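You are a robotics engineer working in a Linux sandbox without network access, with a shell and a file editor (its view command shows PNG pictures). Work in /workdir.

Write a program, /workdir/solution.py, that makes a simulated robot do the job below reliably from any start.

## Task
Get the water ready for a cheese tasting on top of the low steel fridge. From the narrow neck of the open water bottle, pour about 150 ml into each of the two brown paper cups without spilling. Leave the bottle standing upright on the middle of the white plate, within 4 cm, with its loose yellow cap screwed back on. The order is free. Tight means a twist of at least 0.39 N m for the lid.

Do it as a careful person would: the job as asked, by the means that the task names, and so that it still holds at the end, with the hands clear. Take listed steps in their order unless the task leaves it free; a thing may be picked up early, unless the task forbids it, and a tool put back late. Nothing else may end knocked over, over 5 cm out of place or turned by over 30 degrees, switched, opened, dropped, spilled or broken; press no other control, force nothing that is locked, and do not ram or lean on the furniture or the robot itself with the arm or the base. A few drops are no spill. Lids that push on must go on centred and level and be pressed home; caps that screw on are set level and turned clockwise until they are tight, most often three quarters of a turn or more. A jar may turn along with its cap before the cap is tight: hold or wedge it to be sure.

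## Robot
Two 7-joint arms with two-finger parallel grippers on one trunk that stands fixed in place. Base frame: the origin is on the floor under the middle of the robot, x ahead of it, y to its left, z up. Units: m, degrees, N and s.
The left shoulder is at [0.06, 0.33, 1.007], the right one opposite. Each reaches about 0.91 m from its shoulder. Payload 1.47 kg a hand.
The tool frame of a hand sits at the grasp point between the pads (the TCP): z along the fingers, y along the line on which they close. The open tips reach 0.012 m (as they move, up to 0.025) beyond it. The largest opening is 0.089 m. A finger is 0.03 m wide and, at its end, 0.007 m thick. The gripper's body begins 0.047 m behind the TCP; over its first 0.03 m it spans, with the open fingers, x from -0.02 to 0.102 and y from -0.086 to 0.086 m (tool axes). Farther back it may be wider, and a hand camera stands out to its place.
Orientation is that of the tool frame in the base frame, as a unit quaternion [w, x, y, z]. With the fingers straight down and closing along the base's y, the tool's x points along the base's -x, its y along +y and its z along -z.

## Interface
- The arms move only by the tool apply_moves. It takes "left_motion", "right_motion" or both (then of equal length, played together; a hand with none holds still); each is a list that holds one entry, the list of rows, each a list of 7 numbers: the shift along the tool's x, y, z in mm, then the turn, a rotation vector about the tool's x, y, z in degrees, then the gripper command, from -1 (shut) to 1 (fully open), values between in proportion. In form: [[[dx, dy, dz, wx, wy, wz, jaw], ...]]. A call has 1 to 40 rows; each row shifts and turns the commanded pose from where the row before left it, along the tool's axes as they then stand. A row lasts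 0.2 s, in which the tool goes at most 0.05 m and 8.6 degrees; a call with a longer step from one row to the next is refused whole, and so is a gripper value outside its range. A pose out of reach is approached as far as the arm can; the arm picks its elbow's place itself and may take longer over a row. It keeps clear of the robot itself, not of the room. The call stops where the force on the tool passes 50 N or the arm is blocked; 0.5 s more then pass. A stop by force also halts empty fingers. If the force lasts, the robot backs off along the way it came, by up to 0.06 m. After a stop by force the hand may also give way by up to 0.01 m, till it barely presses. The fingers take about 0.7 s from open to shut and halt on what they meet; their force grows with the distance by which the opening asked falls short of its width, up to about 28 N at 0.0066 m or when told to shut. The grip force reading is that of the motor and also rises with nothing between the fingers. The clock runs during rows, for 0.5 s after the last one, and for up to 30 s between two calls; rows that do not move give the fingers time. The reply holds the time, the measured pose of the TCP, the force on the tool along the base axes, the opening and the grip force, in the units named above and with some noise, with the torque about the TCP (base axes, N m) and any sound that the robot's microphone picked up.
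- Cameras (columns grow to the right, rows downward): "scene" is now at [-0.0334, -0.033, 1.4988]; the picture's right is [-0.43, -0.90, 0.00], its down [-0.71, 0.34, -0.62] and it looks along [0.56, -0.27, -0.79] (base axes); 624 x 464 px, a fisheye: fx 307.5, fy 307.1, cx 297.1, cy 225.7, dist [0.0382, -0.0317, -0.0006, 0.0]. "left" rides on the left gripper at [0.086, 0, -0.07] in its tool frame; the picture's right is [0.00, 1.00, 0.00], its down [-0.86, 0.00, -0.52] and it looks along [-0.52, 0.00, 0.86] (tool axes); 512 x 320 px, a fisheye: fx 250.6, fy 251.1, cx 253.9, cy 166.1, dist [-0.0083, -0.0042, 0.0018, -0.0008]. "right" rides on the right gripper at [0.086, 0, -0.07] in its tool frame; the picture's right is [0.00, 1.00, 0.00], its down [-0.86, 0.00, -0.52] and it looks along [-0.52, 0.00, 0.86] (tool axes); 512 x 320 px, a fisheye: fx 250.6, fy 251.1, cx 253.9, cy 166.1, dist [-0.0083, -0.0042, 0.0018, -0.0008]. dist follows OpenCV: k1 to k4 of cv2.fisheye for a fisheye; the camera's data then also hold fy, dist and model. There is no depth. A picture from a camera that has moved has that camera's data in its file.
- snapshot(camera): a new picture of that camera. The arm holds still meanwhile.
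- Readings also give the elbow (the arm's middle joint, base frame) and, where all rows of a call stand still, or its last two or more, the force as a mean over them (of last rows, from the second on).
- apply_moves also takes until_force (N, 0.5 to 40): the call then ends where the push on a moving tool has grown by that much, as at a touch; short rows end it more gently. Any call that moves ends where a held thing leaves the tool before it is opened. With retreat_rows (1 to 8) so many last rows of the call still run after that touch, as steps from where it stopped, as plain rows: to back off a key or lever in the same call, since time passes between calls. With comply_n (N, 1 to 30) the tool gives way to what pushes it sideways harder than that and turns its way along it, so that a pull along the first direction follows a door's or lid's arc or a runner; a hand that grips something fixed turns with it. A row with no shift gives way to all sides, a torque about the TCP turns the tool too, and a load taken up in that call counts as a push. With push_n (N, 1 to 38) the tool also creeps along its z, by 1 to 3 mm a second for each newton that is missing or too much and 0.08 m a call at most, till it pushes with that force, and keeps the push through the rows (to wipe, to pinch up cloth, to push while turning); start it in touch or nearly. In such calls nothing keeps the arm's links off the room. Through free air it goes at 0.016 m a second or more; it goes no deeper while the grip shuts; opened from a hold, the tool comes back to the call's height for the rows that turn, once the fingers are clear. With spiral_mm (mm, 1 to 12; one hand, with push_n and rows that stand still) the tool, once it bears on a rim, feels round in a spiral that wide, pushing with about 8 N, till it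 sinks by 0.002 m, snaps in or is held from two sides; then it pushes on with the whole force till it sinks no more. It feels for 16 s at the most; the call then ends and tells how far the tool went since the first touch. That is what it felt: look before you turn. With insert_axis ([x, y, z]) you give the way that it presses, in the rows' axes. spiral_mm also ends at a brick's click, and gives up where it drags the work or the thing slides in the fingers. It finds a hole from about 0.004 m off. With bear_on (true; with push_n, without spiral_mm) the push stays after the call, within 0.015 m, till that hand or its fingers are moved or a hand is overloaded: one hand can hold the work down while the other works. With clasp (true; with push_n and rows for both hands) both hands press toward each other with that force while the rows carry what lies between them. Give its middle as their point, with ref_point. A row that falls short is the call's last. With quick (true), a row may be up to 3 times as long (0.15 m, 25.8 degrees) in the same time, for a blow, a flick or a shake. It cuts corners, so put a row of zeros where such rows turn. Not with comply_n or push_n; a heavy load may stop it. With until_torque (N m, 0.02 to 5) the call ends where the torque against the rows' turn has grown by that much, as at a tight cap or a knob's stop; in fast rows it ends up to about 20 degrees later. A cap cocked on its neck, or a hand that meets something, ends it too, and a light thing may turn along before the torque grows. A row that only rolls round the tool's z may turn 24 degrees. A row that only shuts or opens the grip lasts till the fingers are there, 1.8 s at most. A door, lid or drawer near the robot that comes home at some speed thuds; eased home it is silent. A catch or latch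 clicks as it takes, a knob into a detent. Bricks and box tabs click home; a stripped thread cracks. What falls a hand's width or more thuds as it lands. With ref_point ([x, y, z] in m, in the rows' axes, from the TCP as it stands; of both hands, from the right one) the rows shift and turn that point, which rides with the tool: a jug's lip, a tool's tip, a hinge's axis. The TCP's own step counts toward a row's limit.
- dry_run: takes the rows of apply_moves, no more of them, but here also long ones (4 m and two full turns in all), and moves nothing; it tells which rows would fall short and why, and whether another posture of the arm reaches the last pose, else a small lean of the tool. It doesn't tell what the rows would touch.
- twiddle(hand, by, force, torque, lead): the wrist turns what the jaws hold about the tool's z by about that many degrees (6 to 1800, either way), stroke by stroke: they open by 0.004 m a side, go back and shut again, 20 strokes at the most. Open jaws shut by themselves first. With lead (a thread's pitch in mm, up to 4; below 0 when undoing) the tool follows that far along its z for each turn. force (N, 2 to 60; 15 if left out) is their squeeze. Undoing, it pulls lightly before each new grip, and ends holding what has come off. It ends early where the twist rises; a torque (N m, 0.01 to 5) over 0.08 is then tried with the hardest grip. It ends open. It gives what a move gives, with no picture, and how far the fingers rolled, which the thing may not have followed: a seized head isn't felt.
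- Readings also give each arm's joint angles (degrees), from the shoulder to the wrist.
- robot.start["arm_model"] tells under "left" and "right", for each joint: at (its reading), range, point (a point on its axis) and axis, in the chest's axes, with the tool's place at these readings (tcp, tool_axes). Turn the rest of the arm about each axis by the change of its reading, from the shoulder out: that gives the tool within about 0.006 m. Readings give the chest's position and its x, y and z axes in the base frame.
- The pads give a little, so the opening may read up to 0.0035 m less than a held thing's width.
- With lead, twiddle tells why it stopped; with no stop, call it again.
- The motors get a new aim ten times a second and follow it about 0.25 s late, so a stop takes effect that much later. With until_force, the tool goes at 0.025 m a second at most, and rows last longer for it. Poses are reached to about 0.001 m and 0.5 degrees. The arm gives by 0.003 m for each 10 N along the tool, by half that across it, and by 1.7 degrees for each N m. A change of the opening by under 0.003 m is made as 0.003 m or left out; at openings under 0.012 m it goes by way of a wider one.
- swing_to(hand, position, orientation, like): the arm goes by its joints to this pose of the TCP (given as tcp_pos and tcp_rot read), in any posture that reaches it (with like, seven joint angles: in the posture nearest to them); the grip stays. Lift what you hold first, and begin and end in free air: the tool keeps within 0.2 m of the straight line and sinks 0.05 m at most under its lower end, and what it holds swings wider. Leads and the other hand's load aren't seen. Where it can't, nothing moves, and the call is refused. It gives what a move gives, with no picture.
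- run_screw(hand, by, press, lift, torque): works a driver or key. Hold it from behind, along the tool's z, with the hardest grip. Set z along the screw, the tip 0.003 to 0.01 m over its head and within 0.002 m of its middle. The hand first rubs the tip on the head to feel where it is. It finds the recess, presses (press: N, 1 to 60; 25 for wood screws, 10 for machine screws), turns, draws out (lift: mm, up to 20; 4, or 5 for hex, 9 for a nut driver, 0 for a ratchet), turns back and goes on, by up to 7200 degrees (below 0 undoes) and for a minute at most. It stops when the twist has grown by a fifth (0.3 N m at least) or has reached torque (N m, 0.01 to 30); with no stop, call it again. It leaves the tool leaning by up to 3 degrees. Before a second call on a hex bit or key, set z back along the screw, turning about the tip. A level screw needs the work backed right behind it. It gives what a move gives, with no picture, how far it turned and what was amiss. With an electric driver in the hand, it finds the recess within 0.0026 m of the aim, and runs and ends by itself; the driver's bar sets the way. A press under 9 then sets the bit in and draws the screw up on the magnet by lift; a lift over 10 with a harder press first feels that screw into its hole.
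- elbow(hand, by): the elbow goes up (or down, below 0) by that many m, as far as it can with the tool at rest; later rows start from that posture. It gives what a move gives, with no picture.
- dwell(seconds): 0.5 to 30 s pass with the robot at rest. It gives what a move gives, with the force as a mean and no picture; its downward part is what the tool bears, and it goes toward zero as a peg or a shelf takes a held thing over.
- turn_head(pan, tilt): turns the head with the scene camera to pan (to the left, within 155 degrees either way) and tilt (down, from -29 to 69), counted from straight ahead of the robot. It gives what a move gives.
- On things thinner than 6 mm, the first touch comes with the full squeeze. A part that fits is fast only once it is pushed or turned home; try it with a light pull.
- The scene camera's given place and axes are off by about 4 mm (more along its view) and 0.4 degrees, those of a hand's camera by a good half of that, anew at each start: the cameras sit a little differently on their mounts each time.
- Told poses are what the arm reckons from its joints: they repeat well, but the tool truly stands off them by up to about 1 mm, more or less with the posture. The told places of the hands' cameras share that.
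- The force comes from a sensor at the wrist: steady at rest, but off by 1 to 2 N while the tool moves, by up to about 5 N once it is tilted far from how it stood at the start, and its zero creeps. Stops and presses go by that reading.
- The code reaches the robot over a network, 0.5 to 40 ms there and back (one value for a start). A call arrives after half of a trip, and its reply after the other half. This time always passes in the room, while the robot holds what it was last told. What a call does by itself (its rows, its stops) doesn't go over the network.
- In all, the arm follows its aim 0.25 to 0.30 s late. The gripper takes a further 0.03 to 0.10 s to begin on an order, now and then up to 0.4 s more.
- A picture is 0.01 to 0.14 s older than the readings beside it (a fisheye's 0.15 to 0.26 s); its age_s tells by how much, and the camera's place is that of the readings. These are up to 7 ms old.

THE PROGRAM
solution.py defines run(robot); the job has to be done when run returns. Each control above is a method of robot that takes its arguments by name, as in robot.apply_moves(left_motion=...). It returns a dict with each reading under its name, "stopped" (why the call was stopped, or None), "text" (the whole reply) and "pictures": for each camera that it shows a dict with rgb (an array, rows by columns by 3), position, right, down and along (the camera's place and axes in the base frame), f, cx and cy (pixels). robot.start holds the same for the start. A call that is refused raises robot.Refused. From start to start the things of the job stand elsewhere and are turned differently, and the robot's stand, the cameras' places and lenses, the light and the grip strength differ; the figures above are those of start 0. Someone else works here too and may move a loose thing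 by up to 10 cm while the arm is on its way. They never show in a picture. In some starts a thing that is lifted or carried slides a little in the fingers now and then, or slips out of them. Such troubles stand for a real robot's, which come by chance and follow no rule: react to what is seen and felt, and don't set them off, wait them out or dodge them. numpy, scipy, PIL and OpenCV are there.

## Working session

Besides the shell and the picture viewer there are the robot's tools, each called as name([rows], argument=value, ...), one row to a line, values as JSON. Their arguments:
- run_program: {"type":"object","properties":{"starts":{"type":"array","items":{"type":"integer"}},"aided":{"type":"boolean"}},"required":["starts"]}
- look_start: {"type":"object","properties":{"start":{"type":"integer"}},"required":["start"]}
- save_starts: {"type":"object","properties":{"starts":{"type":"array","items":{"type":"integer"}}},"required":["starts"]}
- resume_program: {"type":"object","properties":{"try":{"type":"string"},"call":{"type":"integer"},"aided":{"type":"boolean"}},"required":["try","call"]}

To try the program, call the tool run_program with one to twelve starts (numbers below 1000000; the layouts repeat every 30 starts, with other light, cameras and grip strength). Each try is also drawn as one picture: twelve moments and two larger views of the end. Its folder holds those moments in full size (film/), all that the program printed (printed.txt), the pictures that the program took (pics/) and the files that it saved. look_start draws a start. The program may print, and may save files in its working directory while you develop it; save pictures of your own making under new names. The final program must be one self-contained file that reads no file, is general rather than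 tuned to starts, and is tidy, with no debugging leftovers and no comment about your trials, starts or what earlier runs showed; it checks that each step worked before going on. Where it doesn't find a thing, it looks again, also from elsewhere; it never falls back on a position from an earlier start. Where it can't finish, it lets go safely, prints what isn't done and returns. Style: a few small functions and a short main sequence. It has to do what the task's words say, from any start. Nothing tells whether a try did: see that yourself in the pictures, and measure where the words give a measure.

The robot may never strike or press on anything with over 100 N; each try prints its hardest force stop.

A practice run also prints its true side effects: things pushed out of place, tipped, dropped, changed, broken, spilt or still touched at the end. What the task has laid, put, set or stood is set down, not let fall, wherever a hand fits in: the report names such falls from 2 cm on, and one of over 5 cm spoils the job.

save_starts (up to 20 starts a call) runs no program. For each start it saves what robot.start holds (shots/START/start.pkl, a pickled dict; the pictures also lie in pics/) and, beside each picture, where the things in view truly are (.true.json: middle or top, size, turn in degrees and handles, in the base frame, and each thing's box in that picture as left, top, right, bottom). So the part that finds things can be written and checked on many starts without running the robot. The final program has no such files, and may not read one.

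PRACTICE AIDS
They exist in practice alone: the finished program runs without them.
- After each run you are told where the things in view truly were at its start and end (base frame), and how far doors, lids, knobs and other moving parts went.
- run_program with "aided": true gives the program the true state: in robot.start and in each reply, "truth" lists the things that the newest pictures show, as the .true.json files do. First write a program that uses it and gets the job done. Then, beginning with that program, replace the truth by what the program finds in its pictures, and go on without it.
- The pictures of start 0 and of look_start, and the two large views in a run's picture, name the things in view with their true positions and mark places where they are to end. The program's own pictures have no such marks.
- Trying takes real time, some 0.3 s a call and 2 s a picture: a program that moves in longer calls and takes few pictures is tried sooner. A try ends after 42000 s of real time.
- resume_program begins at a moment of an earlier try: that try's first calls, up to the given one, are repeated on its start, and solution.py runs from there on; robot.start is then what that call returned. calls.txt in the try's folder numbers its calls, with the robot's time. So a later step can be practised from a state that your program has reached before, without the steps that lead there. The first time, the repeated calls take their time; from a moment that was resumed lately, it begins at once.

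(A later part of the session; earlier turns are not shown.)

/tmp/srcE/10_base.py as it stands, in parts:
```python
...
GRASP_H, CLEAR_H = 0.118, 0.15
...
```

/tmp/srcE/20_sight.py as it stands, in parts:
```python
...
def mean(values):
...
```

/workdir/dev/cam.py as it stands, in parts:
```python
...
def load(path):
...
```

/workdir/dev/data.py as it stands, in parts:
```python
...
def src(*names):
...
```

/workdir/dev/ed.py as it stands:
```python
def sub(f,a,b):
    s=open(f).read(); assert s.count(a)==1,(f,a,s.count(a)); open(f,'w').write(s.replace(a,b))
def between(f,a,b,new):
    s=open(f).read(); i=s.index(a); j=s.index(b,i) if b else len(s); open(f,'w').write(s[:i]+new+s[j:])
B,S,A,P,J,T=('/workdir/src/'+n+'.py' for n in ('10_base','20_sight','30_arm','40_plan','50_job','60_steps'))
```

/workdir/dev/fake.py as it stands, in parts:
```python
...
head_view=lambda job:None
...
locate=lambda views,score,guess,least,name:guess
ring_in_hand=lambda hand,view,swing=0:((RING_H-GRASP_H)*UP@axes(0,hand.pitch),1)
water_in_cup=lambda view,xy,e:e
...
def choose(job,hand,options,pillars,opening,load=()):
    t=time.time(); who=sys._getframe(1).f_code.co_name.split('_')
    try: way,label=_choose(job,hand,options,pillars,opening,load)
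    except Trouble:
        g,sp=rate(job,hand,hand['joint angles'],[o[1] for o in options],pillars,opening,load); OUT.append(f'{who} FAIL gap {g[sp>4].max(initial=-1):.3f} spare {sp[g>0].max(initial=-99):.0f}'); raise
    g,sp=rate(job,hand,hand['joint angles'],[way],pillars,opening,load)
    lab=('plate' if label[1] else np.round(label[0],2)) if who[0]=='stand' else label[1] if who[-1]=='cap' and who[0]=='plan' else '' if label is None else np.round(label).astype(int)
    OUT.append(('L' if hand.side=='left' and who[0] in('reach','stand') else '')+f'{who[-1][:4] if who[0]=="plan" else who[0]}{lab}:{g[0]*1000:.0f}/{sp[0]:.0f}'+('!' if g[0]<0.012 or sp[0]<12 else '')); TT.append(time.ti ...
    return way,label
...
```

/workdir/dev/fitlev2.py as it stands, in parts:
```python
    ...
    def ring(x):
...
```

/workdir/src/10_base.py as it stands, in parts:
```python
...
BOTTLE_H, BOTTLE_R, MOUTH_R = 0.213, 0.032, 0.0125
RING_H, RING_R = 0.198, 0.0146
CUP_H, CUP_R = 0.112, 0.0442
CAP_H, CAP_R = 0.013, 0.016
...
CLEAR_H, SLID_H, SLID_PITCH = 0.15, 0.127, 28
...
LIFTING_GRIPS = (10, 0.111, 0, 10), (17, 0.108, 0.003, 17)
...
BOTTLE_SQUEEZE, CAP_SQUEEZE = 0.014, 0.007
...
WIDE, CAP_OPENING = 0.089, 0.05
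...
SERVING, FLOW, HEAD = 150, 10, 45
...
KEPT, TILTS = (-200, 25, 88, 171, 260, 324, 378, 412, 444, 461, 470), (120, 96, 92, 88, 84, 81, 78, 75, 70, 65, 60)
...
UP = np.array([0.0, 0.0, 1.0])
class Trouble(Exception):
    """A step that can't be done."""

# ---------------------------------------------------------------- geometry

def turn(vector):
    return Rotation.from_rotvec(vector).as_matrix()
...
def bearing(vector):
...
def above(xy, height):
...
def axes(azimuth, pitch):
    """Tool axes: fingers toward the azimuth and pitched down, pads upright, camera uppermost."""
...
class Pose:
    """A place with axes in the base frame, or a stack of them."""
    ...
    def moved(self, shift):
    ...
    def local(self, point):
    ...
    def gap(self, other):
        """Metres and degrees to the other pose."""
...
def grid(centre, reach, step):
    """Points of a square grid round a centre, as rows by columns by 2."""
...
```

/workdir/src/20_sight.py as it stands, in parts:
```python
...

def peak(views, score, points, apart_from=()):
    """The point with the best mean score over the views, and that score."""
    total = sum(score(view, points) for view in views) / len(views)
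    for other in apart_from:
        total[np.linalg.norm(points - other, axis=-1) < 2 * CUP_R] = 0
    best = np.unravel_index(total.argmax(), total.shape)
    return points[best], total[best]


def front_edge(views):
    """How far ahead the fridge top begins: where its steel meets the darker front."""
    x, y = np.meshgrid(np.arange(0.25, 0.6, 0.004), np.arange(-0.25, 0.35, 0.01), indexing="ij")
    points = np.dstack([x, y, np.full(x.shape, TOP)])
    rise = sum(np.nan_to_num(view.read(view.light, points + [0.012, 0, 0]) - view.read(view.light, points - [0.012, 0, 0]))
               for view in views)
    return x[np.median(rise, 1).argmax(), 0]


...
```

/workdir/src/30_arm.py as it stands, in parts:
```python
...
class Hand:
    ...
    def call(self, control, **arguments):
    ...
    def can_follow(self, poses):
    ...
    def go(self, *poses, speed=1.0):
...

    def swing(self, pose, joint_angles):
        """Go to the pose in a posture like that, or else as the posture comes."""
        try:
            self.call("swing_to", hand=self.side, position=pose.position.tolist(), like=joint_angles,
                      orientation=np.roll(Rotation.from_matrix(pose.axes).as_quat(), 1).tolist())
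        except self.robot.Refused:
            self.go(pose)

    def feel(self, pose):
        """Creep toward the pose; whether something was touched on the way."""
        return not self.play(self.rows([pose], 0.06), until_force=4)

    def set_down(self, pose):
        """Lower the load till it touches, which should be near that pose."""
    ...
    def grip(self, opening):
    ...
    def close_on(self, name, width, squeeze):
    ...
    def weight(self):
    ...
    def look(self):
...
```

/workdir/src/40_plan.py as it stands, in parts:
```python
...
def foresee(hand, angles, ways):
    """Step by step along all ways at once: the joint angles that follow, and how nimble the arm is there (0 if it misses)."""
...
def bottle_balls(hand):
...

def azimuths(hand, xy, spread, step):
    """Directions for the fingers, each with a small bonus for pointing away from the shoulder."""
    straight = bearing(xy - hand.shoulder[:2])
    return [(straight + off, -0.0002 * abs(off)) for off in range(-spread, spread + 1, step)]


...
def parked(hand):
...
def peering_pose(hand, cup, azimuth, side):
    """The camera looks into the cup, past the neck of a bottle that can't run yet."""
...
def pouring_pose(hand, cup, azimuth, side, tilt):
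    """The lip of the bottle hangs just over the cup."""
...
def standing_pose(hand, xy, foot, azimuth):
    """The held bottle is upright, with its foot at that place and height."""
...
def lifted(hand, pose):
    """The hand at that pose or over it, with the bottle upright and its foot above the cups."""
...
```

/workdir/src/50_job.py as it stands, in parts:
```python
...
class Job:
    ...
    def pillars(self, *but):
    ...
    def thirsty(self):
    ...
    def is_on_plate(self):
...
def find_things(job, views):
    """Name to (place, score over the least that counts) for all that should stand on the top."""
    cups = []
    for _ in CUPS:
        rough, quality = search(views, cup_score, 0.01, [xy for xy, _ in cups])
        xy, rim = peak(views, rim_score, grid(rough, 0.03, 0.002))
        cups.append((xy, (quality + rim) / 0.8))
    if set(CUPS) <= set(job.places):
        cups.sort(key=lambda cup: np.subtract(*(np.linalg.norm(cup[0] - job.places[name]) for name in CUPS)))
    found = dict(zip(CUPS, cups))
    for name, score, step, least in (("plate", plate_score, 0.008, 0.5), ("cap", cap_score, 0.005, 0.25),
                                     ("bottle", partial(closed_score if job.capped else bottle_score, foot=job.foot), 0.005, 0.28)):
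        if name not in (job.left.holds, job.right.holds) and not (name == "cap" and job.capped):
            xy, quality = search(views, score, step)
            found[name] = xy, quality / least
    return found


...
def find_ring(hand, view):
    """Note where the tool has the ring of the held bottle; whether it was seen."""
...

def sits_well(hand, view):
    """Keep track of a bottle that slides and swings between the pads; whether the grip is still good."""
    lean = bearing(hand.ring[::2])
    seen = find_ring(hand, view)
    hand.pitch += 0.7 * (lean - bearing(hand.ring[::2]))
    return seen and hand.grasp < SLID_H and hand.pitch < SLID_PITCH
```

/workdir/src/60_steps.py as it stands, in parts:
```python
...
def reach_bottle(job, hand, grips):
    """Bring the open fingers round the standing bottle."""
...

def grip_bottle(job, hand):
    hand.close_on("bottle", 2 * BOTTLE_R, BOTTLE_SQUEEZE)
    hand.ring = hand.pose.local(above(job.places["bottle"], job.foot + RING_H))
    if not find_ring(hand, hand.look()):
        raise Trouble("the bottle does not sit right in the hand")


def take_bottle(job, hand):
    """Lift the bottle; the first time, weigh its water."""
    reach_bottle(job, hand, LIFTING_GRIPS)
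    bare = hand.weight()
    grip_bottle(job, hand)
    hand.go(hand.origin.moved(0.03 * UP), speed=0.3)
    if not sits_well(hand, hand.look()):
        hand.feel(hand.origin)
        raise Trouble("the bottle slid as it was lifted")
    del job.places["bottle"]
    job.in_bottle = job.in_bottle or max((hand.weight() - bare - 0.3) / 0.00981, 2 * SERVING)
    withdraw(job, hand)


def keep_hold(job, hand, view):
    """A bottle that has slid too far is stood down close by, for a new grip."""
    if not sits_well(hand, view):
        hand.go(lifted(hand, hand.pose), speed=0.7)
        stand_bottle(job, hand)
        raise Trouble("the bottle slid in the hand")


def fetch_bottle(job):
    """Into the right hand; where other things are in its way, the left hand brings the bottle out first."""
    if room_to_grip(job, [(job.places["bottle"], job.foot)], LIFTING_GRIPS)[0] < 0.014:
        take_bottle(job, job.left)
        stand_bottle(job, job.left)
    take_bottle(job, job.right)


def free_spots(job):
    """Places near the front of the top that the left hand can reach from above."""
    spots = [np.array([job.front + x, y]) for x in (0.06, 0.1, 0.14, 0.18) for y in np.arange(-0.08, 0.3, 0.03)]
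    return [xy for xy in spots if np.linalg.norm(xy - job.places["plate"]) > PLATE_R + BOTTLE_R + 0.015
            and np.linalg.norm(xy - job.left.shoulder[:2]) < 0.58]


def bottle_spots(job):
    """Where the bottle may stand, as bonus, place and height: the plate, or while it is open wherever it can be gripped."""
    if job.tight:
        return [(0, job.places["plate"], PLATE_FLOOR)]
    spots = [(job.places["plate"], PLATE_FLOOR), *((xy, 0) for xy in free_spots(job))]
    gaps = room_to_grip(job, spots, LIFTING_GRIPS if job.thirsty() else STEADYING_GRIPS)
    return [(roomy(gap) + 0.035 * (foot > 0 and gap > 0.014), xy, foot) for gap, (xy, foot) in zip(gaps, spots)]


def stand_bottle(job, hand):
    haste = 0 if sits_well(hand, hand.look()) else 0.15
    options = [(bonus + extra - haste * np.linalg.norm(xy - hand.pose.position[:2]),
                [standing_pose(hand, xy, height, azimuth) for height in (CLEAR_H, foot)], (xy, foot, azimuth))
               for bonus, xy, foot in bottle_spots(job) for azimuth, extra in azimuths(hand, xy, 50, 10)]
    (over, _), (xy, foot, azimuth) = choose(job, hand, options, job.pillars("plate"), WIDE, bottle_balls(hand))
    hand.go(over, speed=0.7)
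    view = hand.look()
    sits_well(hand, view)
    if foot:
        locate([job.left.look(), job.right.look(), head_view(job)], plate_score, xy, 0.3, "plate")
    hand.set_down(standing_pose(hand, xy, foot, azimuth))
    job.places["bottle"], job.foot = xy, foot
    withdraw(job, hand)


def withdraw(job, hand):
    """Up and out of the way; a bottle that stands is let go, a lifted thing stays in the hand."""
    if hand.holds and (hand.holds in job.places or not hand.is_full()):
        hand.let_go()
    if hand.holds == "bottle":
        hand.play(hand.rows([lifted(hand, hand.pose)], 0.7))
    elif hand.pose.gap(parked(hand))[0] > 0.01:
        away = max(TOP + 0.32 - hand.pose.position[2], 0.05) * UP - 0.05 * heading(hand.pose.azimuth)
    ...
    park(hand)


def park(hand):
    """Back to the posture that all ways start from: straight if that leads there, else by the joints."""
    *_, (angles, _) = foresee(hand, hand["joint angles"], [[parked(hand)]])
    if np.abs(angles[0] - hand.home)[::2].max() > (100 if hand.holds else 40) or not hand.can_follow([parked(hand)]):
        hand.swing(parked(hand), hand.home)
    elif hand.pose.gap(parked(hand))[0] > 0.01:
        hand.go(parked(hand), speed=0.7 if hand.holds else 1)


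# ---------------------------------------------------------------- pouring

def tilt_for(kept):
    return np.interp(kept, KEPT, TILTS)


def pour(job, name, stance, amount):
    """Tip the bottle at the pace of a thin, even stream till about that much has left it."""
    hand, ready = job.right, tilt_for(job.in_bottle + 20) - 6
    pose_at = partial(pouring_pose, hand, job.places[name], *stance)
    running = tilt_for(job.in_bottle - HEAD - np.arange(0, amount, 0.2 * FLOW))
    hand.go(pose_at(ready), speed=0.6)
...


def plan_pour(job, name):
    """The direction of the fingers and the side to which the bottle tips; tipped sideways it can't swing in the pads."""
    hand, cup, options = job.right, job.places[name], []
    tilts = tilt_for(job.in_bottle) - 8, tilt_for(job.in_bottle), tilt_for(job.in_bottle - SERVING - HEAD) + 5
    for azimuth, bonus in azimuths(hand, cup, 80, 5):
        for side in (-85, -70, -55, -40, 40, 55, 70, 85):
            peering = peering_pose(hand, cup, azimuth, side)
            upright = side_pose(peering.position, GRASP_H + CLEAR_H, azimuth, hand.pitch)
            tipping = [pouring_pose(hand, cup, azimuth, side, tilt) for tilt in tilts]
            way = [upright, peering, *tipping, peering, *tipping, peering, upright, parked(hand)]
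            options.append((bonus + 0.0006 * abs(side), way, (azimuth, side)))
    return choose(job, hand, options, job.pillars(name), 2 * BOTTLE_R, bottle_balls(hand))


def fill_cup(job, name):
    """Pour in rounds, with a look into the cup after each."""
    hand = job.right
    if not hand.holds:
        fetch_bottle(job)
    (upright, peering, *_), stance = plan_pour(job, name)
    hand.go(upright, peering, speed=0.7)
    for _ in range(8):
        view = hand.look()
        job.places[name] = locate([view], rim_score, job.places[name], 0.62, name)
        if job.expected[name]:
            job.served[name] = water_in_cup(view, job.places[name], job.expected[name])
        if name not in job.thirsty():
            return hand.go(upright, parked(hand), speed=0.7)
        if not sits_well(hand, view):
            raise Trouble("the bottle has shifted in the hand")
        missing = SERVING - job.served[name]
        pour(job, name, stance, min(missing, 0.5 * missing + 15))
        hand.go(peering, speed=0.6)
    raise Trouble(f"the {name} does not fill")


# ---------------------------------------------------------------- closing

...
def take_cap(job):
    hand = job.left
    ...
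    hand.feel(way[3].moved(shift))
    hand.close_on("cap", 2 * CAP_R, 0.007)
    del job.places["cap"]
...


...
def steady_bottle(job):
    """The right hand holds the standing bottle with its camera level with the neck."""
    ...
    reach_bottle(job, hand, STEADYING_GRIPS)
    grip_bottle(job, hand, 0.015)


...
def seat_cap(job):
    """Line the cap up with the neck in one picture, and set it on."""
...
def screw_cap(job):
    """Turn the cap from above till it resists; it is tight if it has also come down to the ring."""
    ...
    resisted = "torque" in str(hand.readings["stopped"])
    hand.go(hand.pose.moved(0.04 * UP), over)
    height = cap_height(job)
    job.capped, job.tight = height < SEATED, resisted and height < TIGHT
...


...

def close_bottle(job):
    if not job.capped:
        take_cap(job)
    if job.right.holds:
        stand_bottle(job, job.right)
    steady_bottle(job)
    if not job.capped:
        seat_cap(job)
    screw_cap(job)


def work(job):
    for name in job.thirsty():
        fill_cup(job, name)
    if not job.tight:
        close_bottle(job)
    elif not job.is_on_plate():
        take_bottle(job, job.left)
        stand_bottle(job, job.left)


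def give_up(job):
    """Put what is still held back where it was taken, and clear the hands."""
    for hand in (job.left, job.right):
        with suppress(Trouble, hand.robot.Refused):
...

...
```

View /workdir/view/a.png

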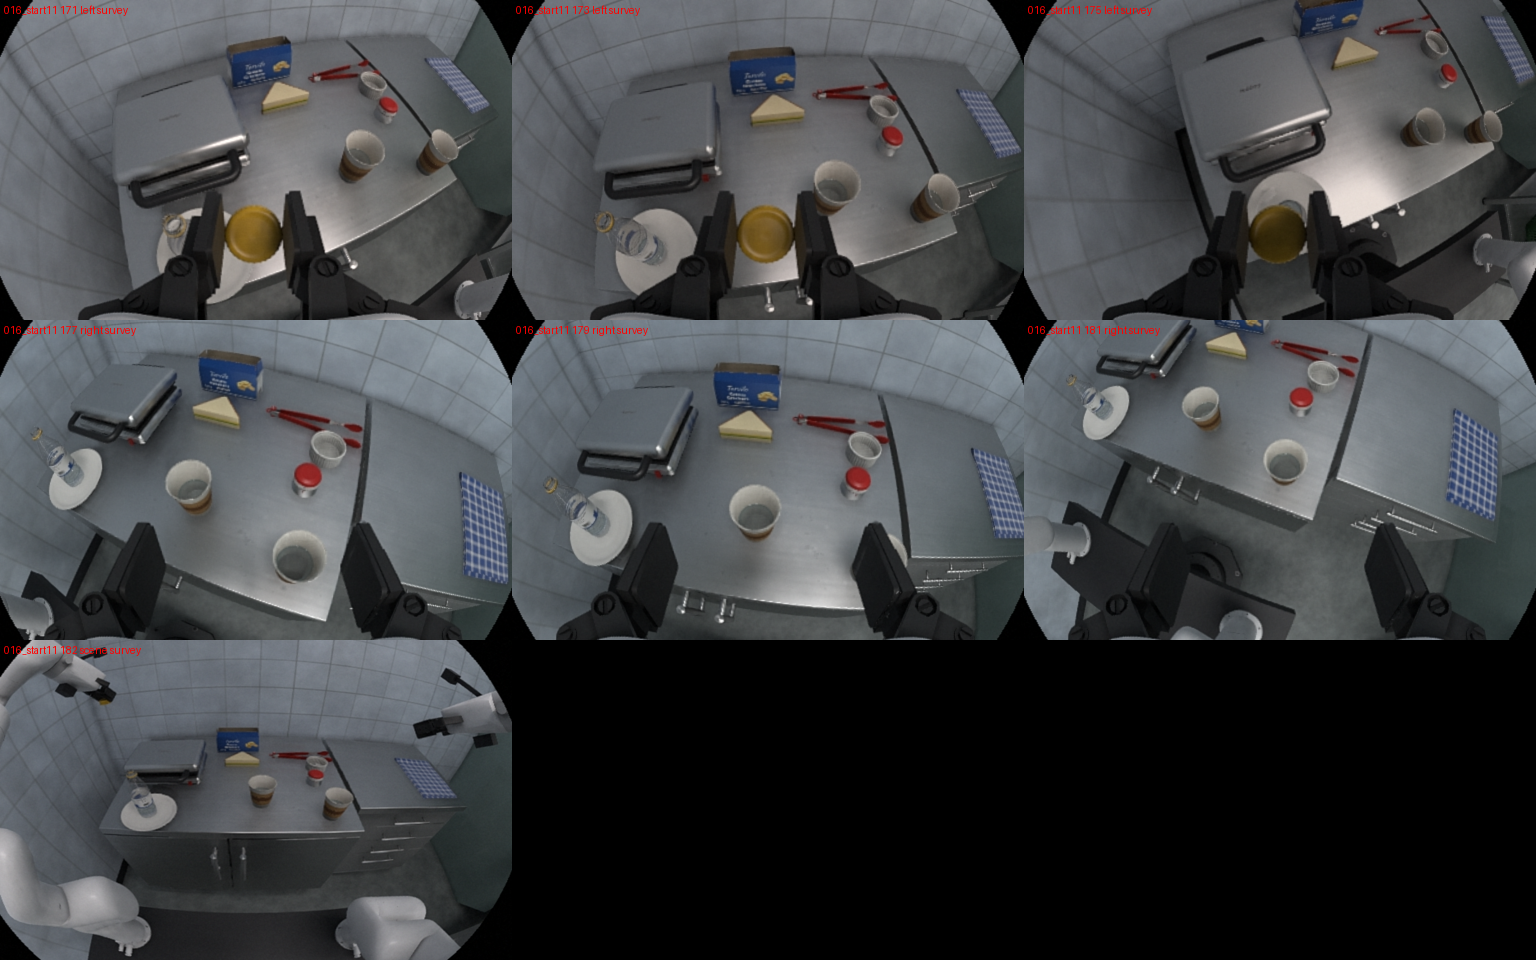

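```bash
cd /workdir && cat > /tmp/s5.py <<'E'
import sys; sys.path.insert(0,'dev')
from data import *
exec(src('10'))
G=grid((0.66,0.02),0.56,0.005)[40:-40]
for run,n,cams,c,closed,foot,S in pickle.load(open('/tmp/s4.pkl','rb')):
    if closed: continue
    o=[]
    for sizes in ((1,),(1,3,5),(1,3,5,7),(3,5),(1,5,9)):
        T=np.mean([ndimage.maximum_filter(S,(1,k,k)) for k in sizes],0).mean(0)
        near=np.linalg.norm(G-c[:2],axis=-1)<0.02 if c is not None else np.zeros(T.shape,bool)
        far=np.linalg.norm(G-c[:2],axis=-1)>0.06 if c is not None else ~near
        k=np.unravel_index(T.argmax(),T.shape)
        o.append('%.2f/%.2f e%3.0f'%(T[near].max(initial=0),T[far].max(),1000*np.linalg.norm(G[k]-c[:2]) if c is not None else 0))
    print(run,n,'none' if c is None else 'open','   '.join(o))
E
python3 /tmp/s5.py
```

```text
014_start11 6 open 0.41/0.10 e  6   0.63/0.13 e  6   0.66/0.17 e  6   0.75/0.21 e 10   0.63/0.17 e  6
014_start2 6 open 0.69/0.18 e  3   0.85/0.24 e  3   0.88/0.26 e  3   0.97/0.29 e  8   0.87/0.27 e  3
014_start20 6 open 0.52/0.17 e  5   0.67/0.20 e  5   0.70/0.21 e  5   0.79/0.22 e  3   0.70/0.22 e  5
014_start22 6 open 0.56/0.21 e  1   0.62/0.24 e  1   0.64/0.25 e  1   0.68/0.26 e  4   0.64/0.26 e  1
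014_start23 6 open 0.65/0.19 e  4   0.78/0.21 e  4   0.80/0.22 e  4   0.85/0.24 e  4   0.80/0.24 e  4
014_start7 6 open 0.83/0.15 e  3   0.89/0.20 e  3   0.90/0.23 e  3   0.92/0.27 e  3   0.89/0.27 e  3
016_start11 8 open 0.46/0.09 e  6   0.65/0.14 e  6   0.68/0.18 e  6   0.75/0.23 e  6   0.65/0.18 e  6
016_start11 171 open 0.07/0.10 e581   0.30/0.14 e  9   0.37/0.15 e  9   0.46/0.19 e  9   0.37/0.16 e 12
016_start11 184 open 0.05/0.11 e561   0.26/0.16 e 12   0.31/0.18 e 12   0.38/0.19 e  9   0.31/0.18 e 12
016_start11 197 open 0.13/0.11 e  7   0.29/0.20 e  9   0.34/0.23 e  9   0.43/0.28 e 12   0.34/0.23 e  7
016_start11 212 open 0.08/0.09 e579   0.31/0.14 e  9   0.37/0.16 e  9   0.50/0.19 e  9   0.38/0.17 e 12
016_start20 8 open 0.53/0.16 e  5   0.69/0.20 e  3   0.72/0.21 e  3   0.81/0.23 e  3   0.72/0.21 e  5
016_start61 8 open 0.74/0.23 e  5   0.84/0.27 e  5   0.85/0.29 e  5   0.89/0.30 e  4   0.84/0.29 e  5
016_start62 8 open 0.83/0.13 e  3   0.90/0.21 e  3   0.91/0.23 e  3   0.94/0.25 e  5   0.90/0.24 e  3
016_start62 87 none 0.00/0.11 e  0   0.00/0.21 e  0   0.00/0.23 e  0   0.00/0.26 e  0   0.00/0.23 e  0
016_start62 100 none 0.00/0.08 e  0   0.00/0.12 e  0   0.00/0.17 e  0   0.00/0.20 e  0   0.00/0.19 e  0
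016_start62 113 none 0.00/0.12 e  0   0.00/0.16 e  0   0.00/0.19 e  0   0.00/0.23 e  0   0.00/0.21 e  0
016_start62 128 none 0.00/0.12 e  0   0.00/0.21 e  0   0.00/0.23 e  0   0.00/0.26 e  0   0.00/0.23 e  0
016_start63 8 open 0.59/0.07 e  2   0.70/0.12 e  2   0.72/0.15 e  2   0.77/0.19 e  5   0.71/0.16 e  2
016_start68 8 open 0.38/0.08 e  3   0.55/0.17 e  3   0.58/0.19 e  3   0.66/0.22 e  8   0.57/0.20 e  3
016_start68 235 open 0.29/0.09 e  3   0.42/0.13 e  3   0.45/0.16 e  3   0.52/0.20 e  7   0.45/0.17 e  3
016_start68 267 open 0.27/0.09 e  3   0.42/0.14 e  3   0.46/0.15 e  3   0.53/0.18 e  7   0.45/0.16 e  3
016_start68 280 open 0.30/0.03 e  3   0.41/0.08 e  3   0.44/0.12 e  3   0.49/0.15 e  7   0.43/0.13 e  3
016_start7 8 open 0.84/0.14 e  3   0.89/0.20 e  3   0.89/0.23 e  3   0.91/0.26 e  3   0.89/0.26 e  3
016_start7 103 none 0.00/0.16 e  0   0.00/0.21 e  0   0.00/0.23 e  0   0.00/0.26 e  0   0.00/0.25 e  0
016_start7 116 none 0.00/0.08 e  0   0.00/0.13 e  0   0.00/0.14 e  0   0.00/0.17 e  0   0.00/0.17 e  0
016_start7 129 none 0.00/0.13 e  0   0.00/0.19 e  0   0.00/0.21 e  0   0.00/0.24 e  0   0.00/0.25 e  0
016_start7 144 none 0.00/0.15 e  0   0.00/0.21 e  0   0.00/0.23 e  0   0.00/0.26 e  0   0.00/0.25 e  0
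016_start70 8 open 0.62/0.07 e  2   0.70/0.12 e  2   0.72/0.14 e  2   0.74/0.17 e  2   0.71/0.17 e  2
016_start72 8 open 0.66/0.16 e  4   0.72/0.21 e  4   0.73/0.22 e  4   0.75/0.25 e  4   0.72/0.24 e  4
016_start77 8 open 0.79/0.09 e  1   0.87/0.15 e  1   0.89/0.18 e  1   0.92/0.22 e  5   0.87/0.19 e  1
016_start81 8 open 0.50/0.11 e  2   0.55/0.19 e  2   0.57/0.21 e  2   0.60/0.24 e  6   0.57/0.21 e  2
016_start89 8 open 0.48/0.19 e  4   0.61/0.25 e  4   0.63/0.26 e  4   0.69/0.28 e 11   0.62/0.26 e  4
```

```bash
cd /workdir && for r in runs/016_start*; do echo -n "$(basename $r): "; grep -E "water_in_cup|take_bottle" $r/log.txt | sed -E 's/^\[[0-9]+ [0-9]+s\] //; s/water_in_cup ([0-9]+) expected ([0-9]+)/\1\/\2/; s/take_bottle ([-0-9]+) WEIGHT ml ([-0-9]+) (.).*/[\3 \1]/' | tr '\n' ' '; echo; done; grep -h -i "ml\|spil" runs/016_start77/printed.txt | head
```

```text
016_start11: [l 378] [r 393] 40/90 [r 340] 34/90 101/107 136/140 145/150 83/90 133/132 154/150 
016_start20: [r 401] 80/90 124/130 145/150 102/90 136/141 149/150 
016_start61: [r 389] 93/90 111/136 152/145 77/90 138/129 150/150 
016_start62: [l 380] [r 361] 102/90 138/141 152/150 
016_start63: [r 377] 88/90 135/134 150/150 85/90 126/132 154/150 
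016_start68: [r 420] 62/90 104/121 128/142 [r 268] 128/142 136/150 142/150 75/90 129/128 [r 128] 131/128 131/150 140/150 [r 147] 142/150 
016_start7: [r 430] 43/90 [r 7] 47/90 
016_start70: [r 377] 98/90 145/139 91/90 128/136 154/150 
016_start72: [l 359] [r 412] 59/90 114/119 142/147 96/90 133/138 [r 112] 129/138 143/150 
016_start77: [l 389] [r 387] 96/90 135/138 156/150 [r 258] 79/90 122/129 149/150 [l 103] 
016_start81: [r 387] [r 397] [r 393] 72/90 106/126 [r 287] 104/126 136/142 149/150 86/90 129/133 [r 109] 128/133 152/150 
016_start89: [r 369] 88/90 129/134 152/150 86/90 135/133 154/150 
```

```bash
cd /workdir && cat > /tmp/e1.py <<'E'
import sys; sys.path.insert(0,'dev')
from ed import *
between(S,'def peak(','def front_edge', '''def roughly(score, view, xy):
    """The score on a grid, lenient enough for views from afar, which disagree by a few steps."""
    exact = score(view, xy)
    return sum(ndimage.maximum_filter(exact, size) for size in (1, 3, 5, 7)) / 4


def peak(views, score, points, apart_from=()):
    """The point with the best mean score over the views, and that score."""
    total = sum(score(view, points) for view in views) / len(views)
    for other in apart_from:
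        total[np.linalg.norm(points - other, axis=-1) < 2 * CUP_R] = 0
    best = np.unravel_index(total.argmax(), total.shape)
    return points[best], total[best]


''')
sub(J,'''    for name, score, step, least in (("plate", plate_score, 0.008, 0.5), ("cap", cap_score, 0.005, 0.25),
                                     ("bottle", partial(closed_score if job.capped else bottle_score, foot=job.foot), 0.005, 0.28)):
''','''    standing = partial(roughly, partial(closed_score if job.capped else bottle_score, foot=job.foot))
    for name, score, step, least in (("plate", plate_score, 0.008, 0.5), ("cap", cap_score, 0.005, 0.25),
                                     ("bottle", standing, 0.005, 0.28)):
''')
between(A,'    def swing(','    def feel(','''    def is_home(self, joint_angles):
        return np.abs(np.subtract(joint_angles, self.home))[::2].max() < 45

    def swing(self, pose):
        """Go to the pose by the joints, in the home posture."""
        self.call("swing_to", hand=self.side, position=pose.position.tolist(), like=self.home,
                  orientation=np.roll(Rotation.from_matrix(pose.axes).as_quat(), 1).tolist())

''')
between(J,'def sits_well(',None,'''def sits_well(job, hand, view):
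    """Keep track of an open bottle that slides and swings between the pads; whether the grip is still good."""
    if job.tight:
        return True
    lean = bearing(hand.ring[::2])
    seen = find_ring(hand, view)
    hand.pitch += 0.7 * (lean - bearing(hand.ring[::2]))
    return seen and hand.grasp < SLID_H and hand.pitch < SLID_PITCH
''')
sub(P,'''def azimuths(''','''def choose_carry(job, hand, options, pillars):
    """The same with the bottle in the hand: straight there, or else by way of the waiting place."""
    options = [(bonus + extra, [first, *way], label)
               for bonus, way, label in options for extra, first in ((0.015, hand.pose), (0, parked(hand)))]
    return choose(job, hand, options, pillars, WIDE, bottle_balls(hand))


def azimuths(''')
between(T,'def grip_bottle(','def fetch_bottle','''def grip_bottle(job, hand):
    hand.close_on("bottle", 2 * BOTTLE_R, BOTTLE_SQUEEZE)
    hand.ring = hand.pose.local(above(job.places["bottle"], job.foot + RING_H))
    if not job.tight and not find_ring(hand, hand.look()):
        raise Trouble("the bottle does not sit right in the hand")


def take_bottle(job, hand):
    """Lift the bottle; the first time, weigh its water."""
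    reach_bottle(job, hand, LIFTING_GRIPS)
    bare = hand.weight()
    grip_bottle(job, hand)
    hand.go(hand.origin.moved(0.03 * UP), speed=0.3)
    if not sits_well(job, hand, hand.look()):
        hand.feel(hand.origin)
        raise Trouble("the bottle slid as it was lifted")
    del job.places["bottle"]
    job.in_bottle = job.in_bottle or max((hand.weight() - bare - 0.3) / 0.00981, 2 * SERVING)
    carry(job, hand, lifted(hand, hand.pose))


def keep_hold(job, hand, view):
    """A bottle that has slid too far is stood down close by, for a new grip."""
    if not sits_well(job, hand, view):
        hand.go(lifted(hand, hand.pose), speed=0.7)
        stand_bottle(job, hand, haste=0.15)
        raise Trouble("the bottle slid in the hand")


def carry(job, hand, *poses):
    for pose in poses:
        if hand.pose.gap(pose)[0] > 0.002:
            hand.go(pose, speed=0.7)
            keep_hold(job, hand, hand.look())


''')
between(T,'def free_spots(','def bottle_spots','''def free_spots(job):
    """Places near the front of the top that the left hand can reach from above, and that leave it room at the cap."""
    spots = [np.array([job.front + x, y]) for x in (0.06, 0.1, 0.14, 0.18) for y in np.arange(-0.08, 0.3, 0.03)]
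    return [xy for xy in spots if np.linalg.norm(xy - job.left.shoulder[:2]) < 0.58
            and all(np.linalg.norm(xy - job.places[name]) > 0.145 for name in ("plate", "cap") if name in job.places)]


''')
between(T,'def stand_bottle(','def withdraw','''def stand_bottle(job, hand, haste=0.0):
    """Set the bottle down and let go; with haste, nearer places count for more."""
    options = [(bonus + extra - haste * np.linalg.norm(xy - hand.pose.position[:2]),
                [standing_pose(hand, xy, height, azimuth) for height in (CLEAR_H, foot)], (xy, foot, azimuth))
               for bonus, xy, foot in bottle_spots(job) for azimuth, extra in azimuths(hand, xy, 50, 10)]
    (*way, _), (xy, foot, azimuth) = choose_carry(job, hand, options, job.pillars("plate"))
    hand.go(*way, speed=0.7)
    sits_well(job, hand, hand.look())
    if foot:
        locate([job.left.look(), job.right.look(), head_view(job)], plate_score, xy, 0.3, "plate")
    hand.set_down(standing_pose(hand, xy, foot, azimuth))
    job.places["bottle"], job.foot = xy, foot
    withdraw(job, hand)


''')
between(T,'def park(','\n\n# ------','''def park(hand):
    """Back to the posture that all ways start from: straight if that leads there, else by the joints. A load stays level."""
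    goal = parked(hand)
    angles, nimble = zip(*foresee(hand, hand["joint angles"], [[goal]]))
    if hand.holds or hand.is_home(angles[-1][0]) and np.min(nimble) > 0.015 and hand.can_follow([goal]):
        hand.go(goal, speed=0.7 if hand.holds else 1)
        if hand.holds or hand.is_home(hand["joint angles"]):
            return
    try:
        hand.swing(goal)
    except hand.robot.Refused:
        hand.go(Pose([0.55, 0.15 * hand.outward, 1.33], axes(0, 45)))
        hand.swing(goal)
''')
between(T,'def plan_pour(','\n\n# ------','''def plan_pour(job, name):
    """The direction of the fingers and the side to which the bottle tips; tipped sideways it can't swing in the pads."""
    hand, cup, options = job.right, job.places[name], []
    tilts = tilt_for(job.in_bottle) - 8, tilt_for(job.in_bottle), tilt_for(job.in_bottle - SERVING - HEAD) + 5
    for azimuth, bonus in azimuths(hand, cup, 80, 5):
        for side in (-85, -70, -55, -40, 40, 55, 70, 85):
            peering = peering_pose(hand, cup, azimuth, side)
            tipping = [pouring_pose(hand, cup, azimuth, side, tilt) for tilt in tilts]
            way = [lifted(hand, peering), peering, *tipping, peering, *tipping, peering, lifted(hand, peering), parked(hand)]
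            options.append((bonus + 0.0006 * abs(side), way, (azimuth, side)))
    return choose_carry(job, hand, options, job.pillars(name))


def check_cup(job, name, stance):
    """Look into the cup, for where it is and how much it holds."""
    hand = job.right
    hand.go(peering_pose(hand, job.places[name], *stance), speed=0.6)
    view = hand.look()
    job.places[name] = locate([view], rim_score, job.places[name], 0.62, name)
    if job.expected[name]:
        job.served[name] = water_in_cup(view, job.places[name], job.expected[name])
    keep_hold(job, hand, view)


def fill_cup(job, name):
    """Pour in rounds, for as long as the bottle sits in the hand about as the plan has it."""
    hand = job.right
    way, stance = plan_pour(job, name)
    pitch = hand.pitch
    carry(job, hand, *way[:2])
    check_cup(job, name, stance)
    while name in job.thirsty() and abs(hand.pitch - pitch) < 7:
        missing = SERVING - job.served[name]
        pour(job, name, stance, min(missing, 0.5 * missing + 30))
        check_cup(job, name, stance)
    carry(job, hand, lifted(hand, hand.pose))
''')
sub(T,'''    hand, ready = job.right, tilt_for(job.in_bottle + 20) - 6
''','''    if job.in_bottle < KEPT[0]:
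        raise Trouble("the bottle is empty")
    hand, ready = job.right, tilt_for(job.in_bottle + 20) - 6
''')
sub(T,'2 * CAP_R, 0.007)','2 * CAP_R, CAP_SQUEEZE)')
sub(T,'grip_bottle(job, hand, 0.015)','grip_bottle(job, hand)')
sub(T,'hand.go(hand.pose.moved(0.04 * UP), over)\n','hand.go(hand.pose.moved(0.04 * UP))\n')
between(T,'def close_bottle(','def give_up','''def close_bottle(job):
    if job.right.holds:
        stand_bottle(job, job.right)
    if not job.capped:
        take_cap(job)
    steady_bottle(job)
    if not job.capped:
        seat_cap(job)
    screw_cap(job)


def work(job):
    if job.thirsty() and not job.right.holds:
        fetch_bottle(job)
    while job.thirsty():
        fill_cup(job, job.thirsty()[0])
    if not job.tight:
        close_bottle(job)
    elif not job.is_on_plate():
        take_bottle(job, job.left)
        stand_bottle(job, job.left)


''')
E
python3 /tmp/e1.py && python3 - <<'E'
import sys; sys.path.insert(0,'/workdir/dev')
from ed import *
F='/workdir/dev/fake.py'
sub(F,"ring_in_hand=lambda hand,view,swing=0:((RING_H-GRASP_H)*UP@axes(0,hand.pitch),1)","find_ring=lambda hand,view:True")
sub(F,"who=sys._getframe(1).f_code.co_name.split('_')","who=sys._getframe(1).f_code.co_name; who=(sys._getframe(2).f_code.co_name if who=='choose_carry' else who).split('_')")
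sub(F,"OUT.append(('L' if","OUT.append(('^' if len(load) and way[0].position[2]>1.35 else '')+('L' if")
E
(time python3 dev/fake.py 0 > /tmp/f0.txt) 2>&1 | grep real & python3 dev/fake.py 1 > /tmp/f1.txt; wait; cat /tmp/f0.txt
```

```text
Still running in the background as job /tmp/bash_jobs.1000/f5a7dd819a65 (pid 7337).
```

```bash
cd /workdir; J=/tmp/bash_jobs.1000/f5a7dd819a65; cat $J/rc $J/stderr 2>/dev/null; ps aux | grep fake.py | grep -v grep; wc -l /tmp/f0.txt /tmp/f1.txt; cat /tmp/f0.txt
```

```text
0
  30 /tmp/f0.txt
  30 /tmp/f1.txt
  60 total
0 reach17:15/31 pour[ 44 -85]:25/30 pour[ 49 -85]:57/30 standplate:57/33 cap42:30/36 reach0:44/30 seat:31/48 Done. 195s 5.8
1 reach10:49/29 pour[-13 -85]:88/13 pour[ 51 -85]:37/14 standplate:51/35 rsw105 cap62:14/56 reach0:30/32 seat:19/46 rsw121 Done. 191s 6.4
2 Lreach10:61/30 Lstand[0.61 0.25]:67/32 reach17:28/28 pour[ 67 -85]:104/35 pour[ 56 -85]:21/31 stand[0.53 0.25]:46/38 cap52:17/43 reach0:56/28 seat:18/46 rsw124 Lreach10:42/31 Lstandplate:109/34 Done. 251s 5.9
3 reach17:19/28 pour[ 24 -85]:30/17 pour[ 20 -70]:9/17! standplate:44/25 cap52:28/53 reach0:44/31 seat:19/46 Done. 190s 5.8
4 Lreach10:88/31 Lstandplate:90/40 reach10:48/31 pour[ 91 -85]:92/32 pour[34 55]:27/31 standplate:26/42 cap52:33/48 reach0:44/32 seat:31/62 Done. 223s 5.0
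5 reach17:37/31 pour[ 71 -85]:102/30 pour[ 59 -70]:32/30 standplate:57/25 cap52:21/32 reach0:28/27 seat:19/58 Done. 188s 4.9
6 Lreach10:41/31 Lstandplate:87/28 lsw155 reach17:45/31 pour[ 79 -85]:96/30 pour[22 85]:38/18 standplate:26/36 cap52:27/39 reach0:26/28 seat:18/46 rsw121 Done. 219s 4.5
7 reach17:33/30 pour[ 67 -85]:85/33 pour[ 48 -85]:38/31 standplate:26/20 rsw88 cap52:35/35 reach0:44/19 seat:19/48 Done. 194s 6.0
8 Lreach17:33/33 Lstandplate:94/30 reach17:58/32 pour[ 76 -85]:71/32 pour[ 46 -85]:26/30 standplate:57/41 cap52:43/31 reach0:38/30 seat:19/49 rsw123 Done. 217s 5.6
9 reach10:100/32 pour[ 76 -85]:94/32 pour[ 62 -70]:32/33 standplate:58/34 cap52:58/45 reach0:44/33 seat:19/49 Done. 198s 4.2
10 reach17:34/25 pour[ 17 -85]:34/18 pour[ 17 -85]:24/14 standplate:57/17 cap52:31/41 reach0:44/31 seat:30/61 Done. 192s 4.0
11 Lreach10:31/38 Lstandplate:55/28 reach10:48/30 pour[ 74 -85]:70/30 pour[ 63 -85]:31/26 standplate:56/33 cap52:58/43 reach0:44/32 seat:31/58 Done. 226s 4.0
12 Lreach10:55/30 Lstandplate:65/32 reach10:30/23 pour[  9 -85]:26/14 pour[ 22 -85]:26/14 ^standplate:54/23 rsw114 cap52:52/40 reach0:30/28 seat:19/44 rsw129 Done. 222s 4.1
13 reach10:32/15 pour[ 49 -85]:45/31 pour[ 37 -70]:30/32 standplate:41/31 rsw107 cap52:28/53 reach0:44/31 seat:31/62 Done. 193s 5.0
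14 reach10:47/25 pour[-22 -85]:59/23 pour[30 85]:17/25 ^standplate:50/20 rsw104 cap52:40/42 reach0:44/30 seat:30/59 Done. 201s 4.2
15 reach17:36/38 pour[ 82 -85]:85/30 pour[ 47 -85]:25/30 ^standplate:71/29 cap52:25/37 reach0:44/34 seat:27/48 Done. 196s 4.9
16 reach10:17/24 pour[36 85]:87/15 pour[58 70]:52/21 ^standplate:47/21 cap52:33/40 reach0:44/34 seat:30/59 Done. 199s 4.0
17 Lreach10:19/31 Lstandplate:56/28 lsw121 reach17:41/24 ^pour[ 94 -85]:68/24 pour[ 45 -85]:26/26 ^standplate:70/16 cap52:99/32 reach0:44/26 seat:19/54 Done. 236s 4.2
18 Lreach10:36/23 Lstandplate:62/29 lsw158 reach17:58/31 pour[ 74 -85]:96/33 pour[ 83 -85]:24/33 standplate:56/36 rsw83 cap52:40/44 reach0:44/32 seat:19/47 Done. 226s 3.9
19 reach10:36/28 pour[31 85]:64/23 pour[-3 85]:28/19 standplate:42/37 rsw103 cap52:30/33 reach0:44/30 seat:31/61 Done. 197s 3.9
20 reach10:45/16 pour[ 20 -70]:91/19 pour[ 43 -85]:46/14 standplate:35/31 rsw134 cap42:4/37! reach0:37/26 seat:16/44 rsw139 Done. 185s 5.1
21 reach17:28/23 pour[ 51 -85]:30/26 pour[ 45 -85]:30/26 standplate:57/29 cap52:36/48 reach0:44/31 seat:32/62 Done. 197s 4.9
22 Lreach10:55/32 Lstandplate:60/21 reach10:45/32 pour[ 92 -85]:92/31 pour[11 85]:37/17 standplate:38/35 cap52:35/48 reach0:27/31 seat:19/38 rsw123 Done. 222s 4.0
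23 reach17:33/29 pour[ 85 -85]:76/32 pour[ 66 -85]:27/32 standplate:57/27 cap42:31/38 reach0:44/32 seat:28/53 Done. 197s 4.9
24 reach10:50/24 pour[ 50 -85]:84/23 pour[ 14 -85]:33/21 standplate:26/24 rsw102 cap52:37/43 reach0:44/30 seat:30/53 Done. 196s 3.9
25 reach10:33/27 pour[ 82 -85]:92/29 pour[36 55]:24/30 standplate:26/42 cap52:29/56 reach0:44/30 seat:31/53 Done. 195s 4.1
26 reach17:38/32 pour[ 84 -85]:95/27 pour[-5 85]:36/23 standplate:29/21 rsw93 cap52:80/39 reach0:44/36 seat:29/57 lsw119 Done. 197s 4.3
27 reach10:83/30 pour[ 54 -85]:92/34 pour[46 85]:17/16 ^standplate:51/16 rsw98 cap52:75/43 reach0:44/31 seat:20/48 Done. 199s 4.0
28 reach17:21/30 pour[ 61 -85]:74/32 pour[ 34 -85]:50/20 standplate:54/23 rsw110 cap52:66/38 reach0:44/30 seat:32/56 Done. 193s 4.0
29 reach17:27/28 pour[ 17 -85]:36/15 pour[ 35 -85]:51/16 standplate:56/25 cap52:78/39 reach0:44/30 seat:19/48 Done. 196s 4.8
```

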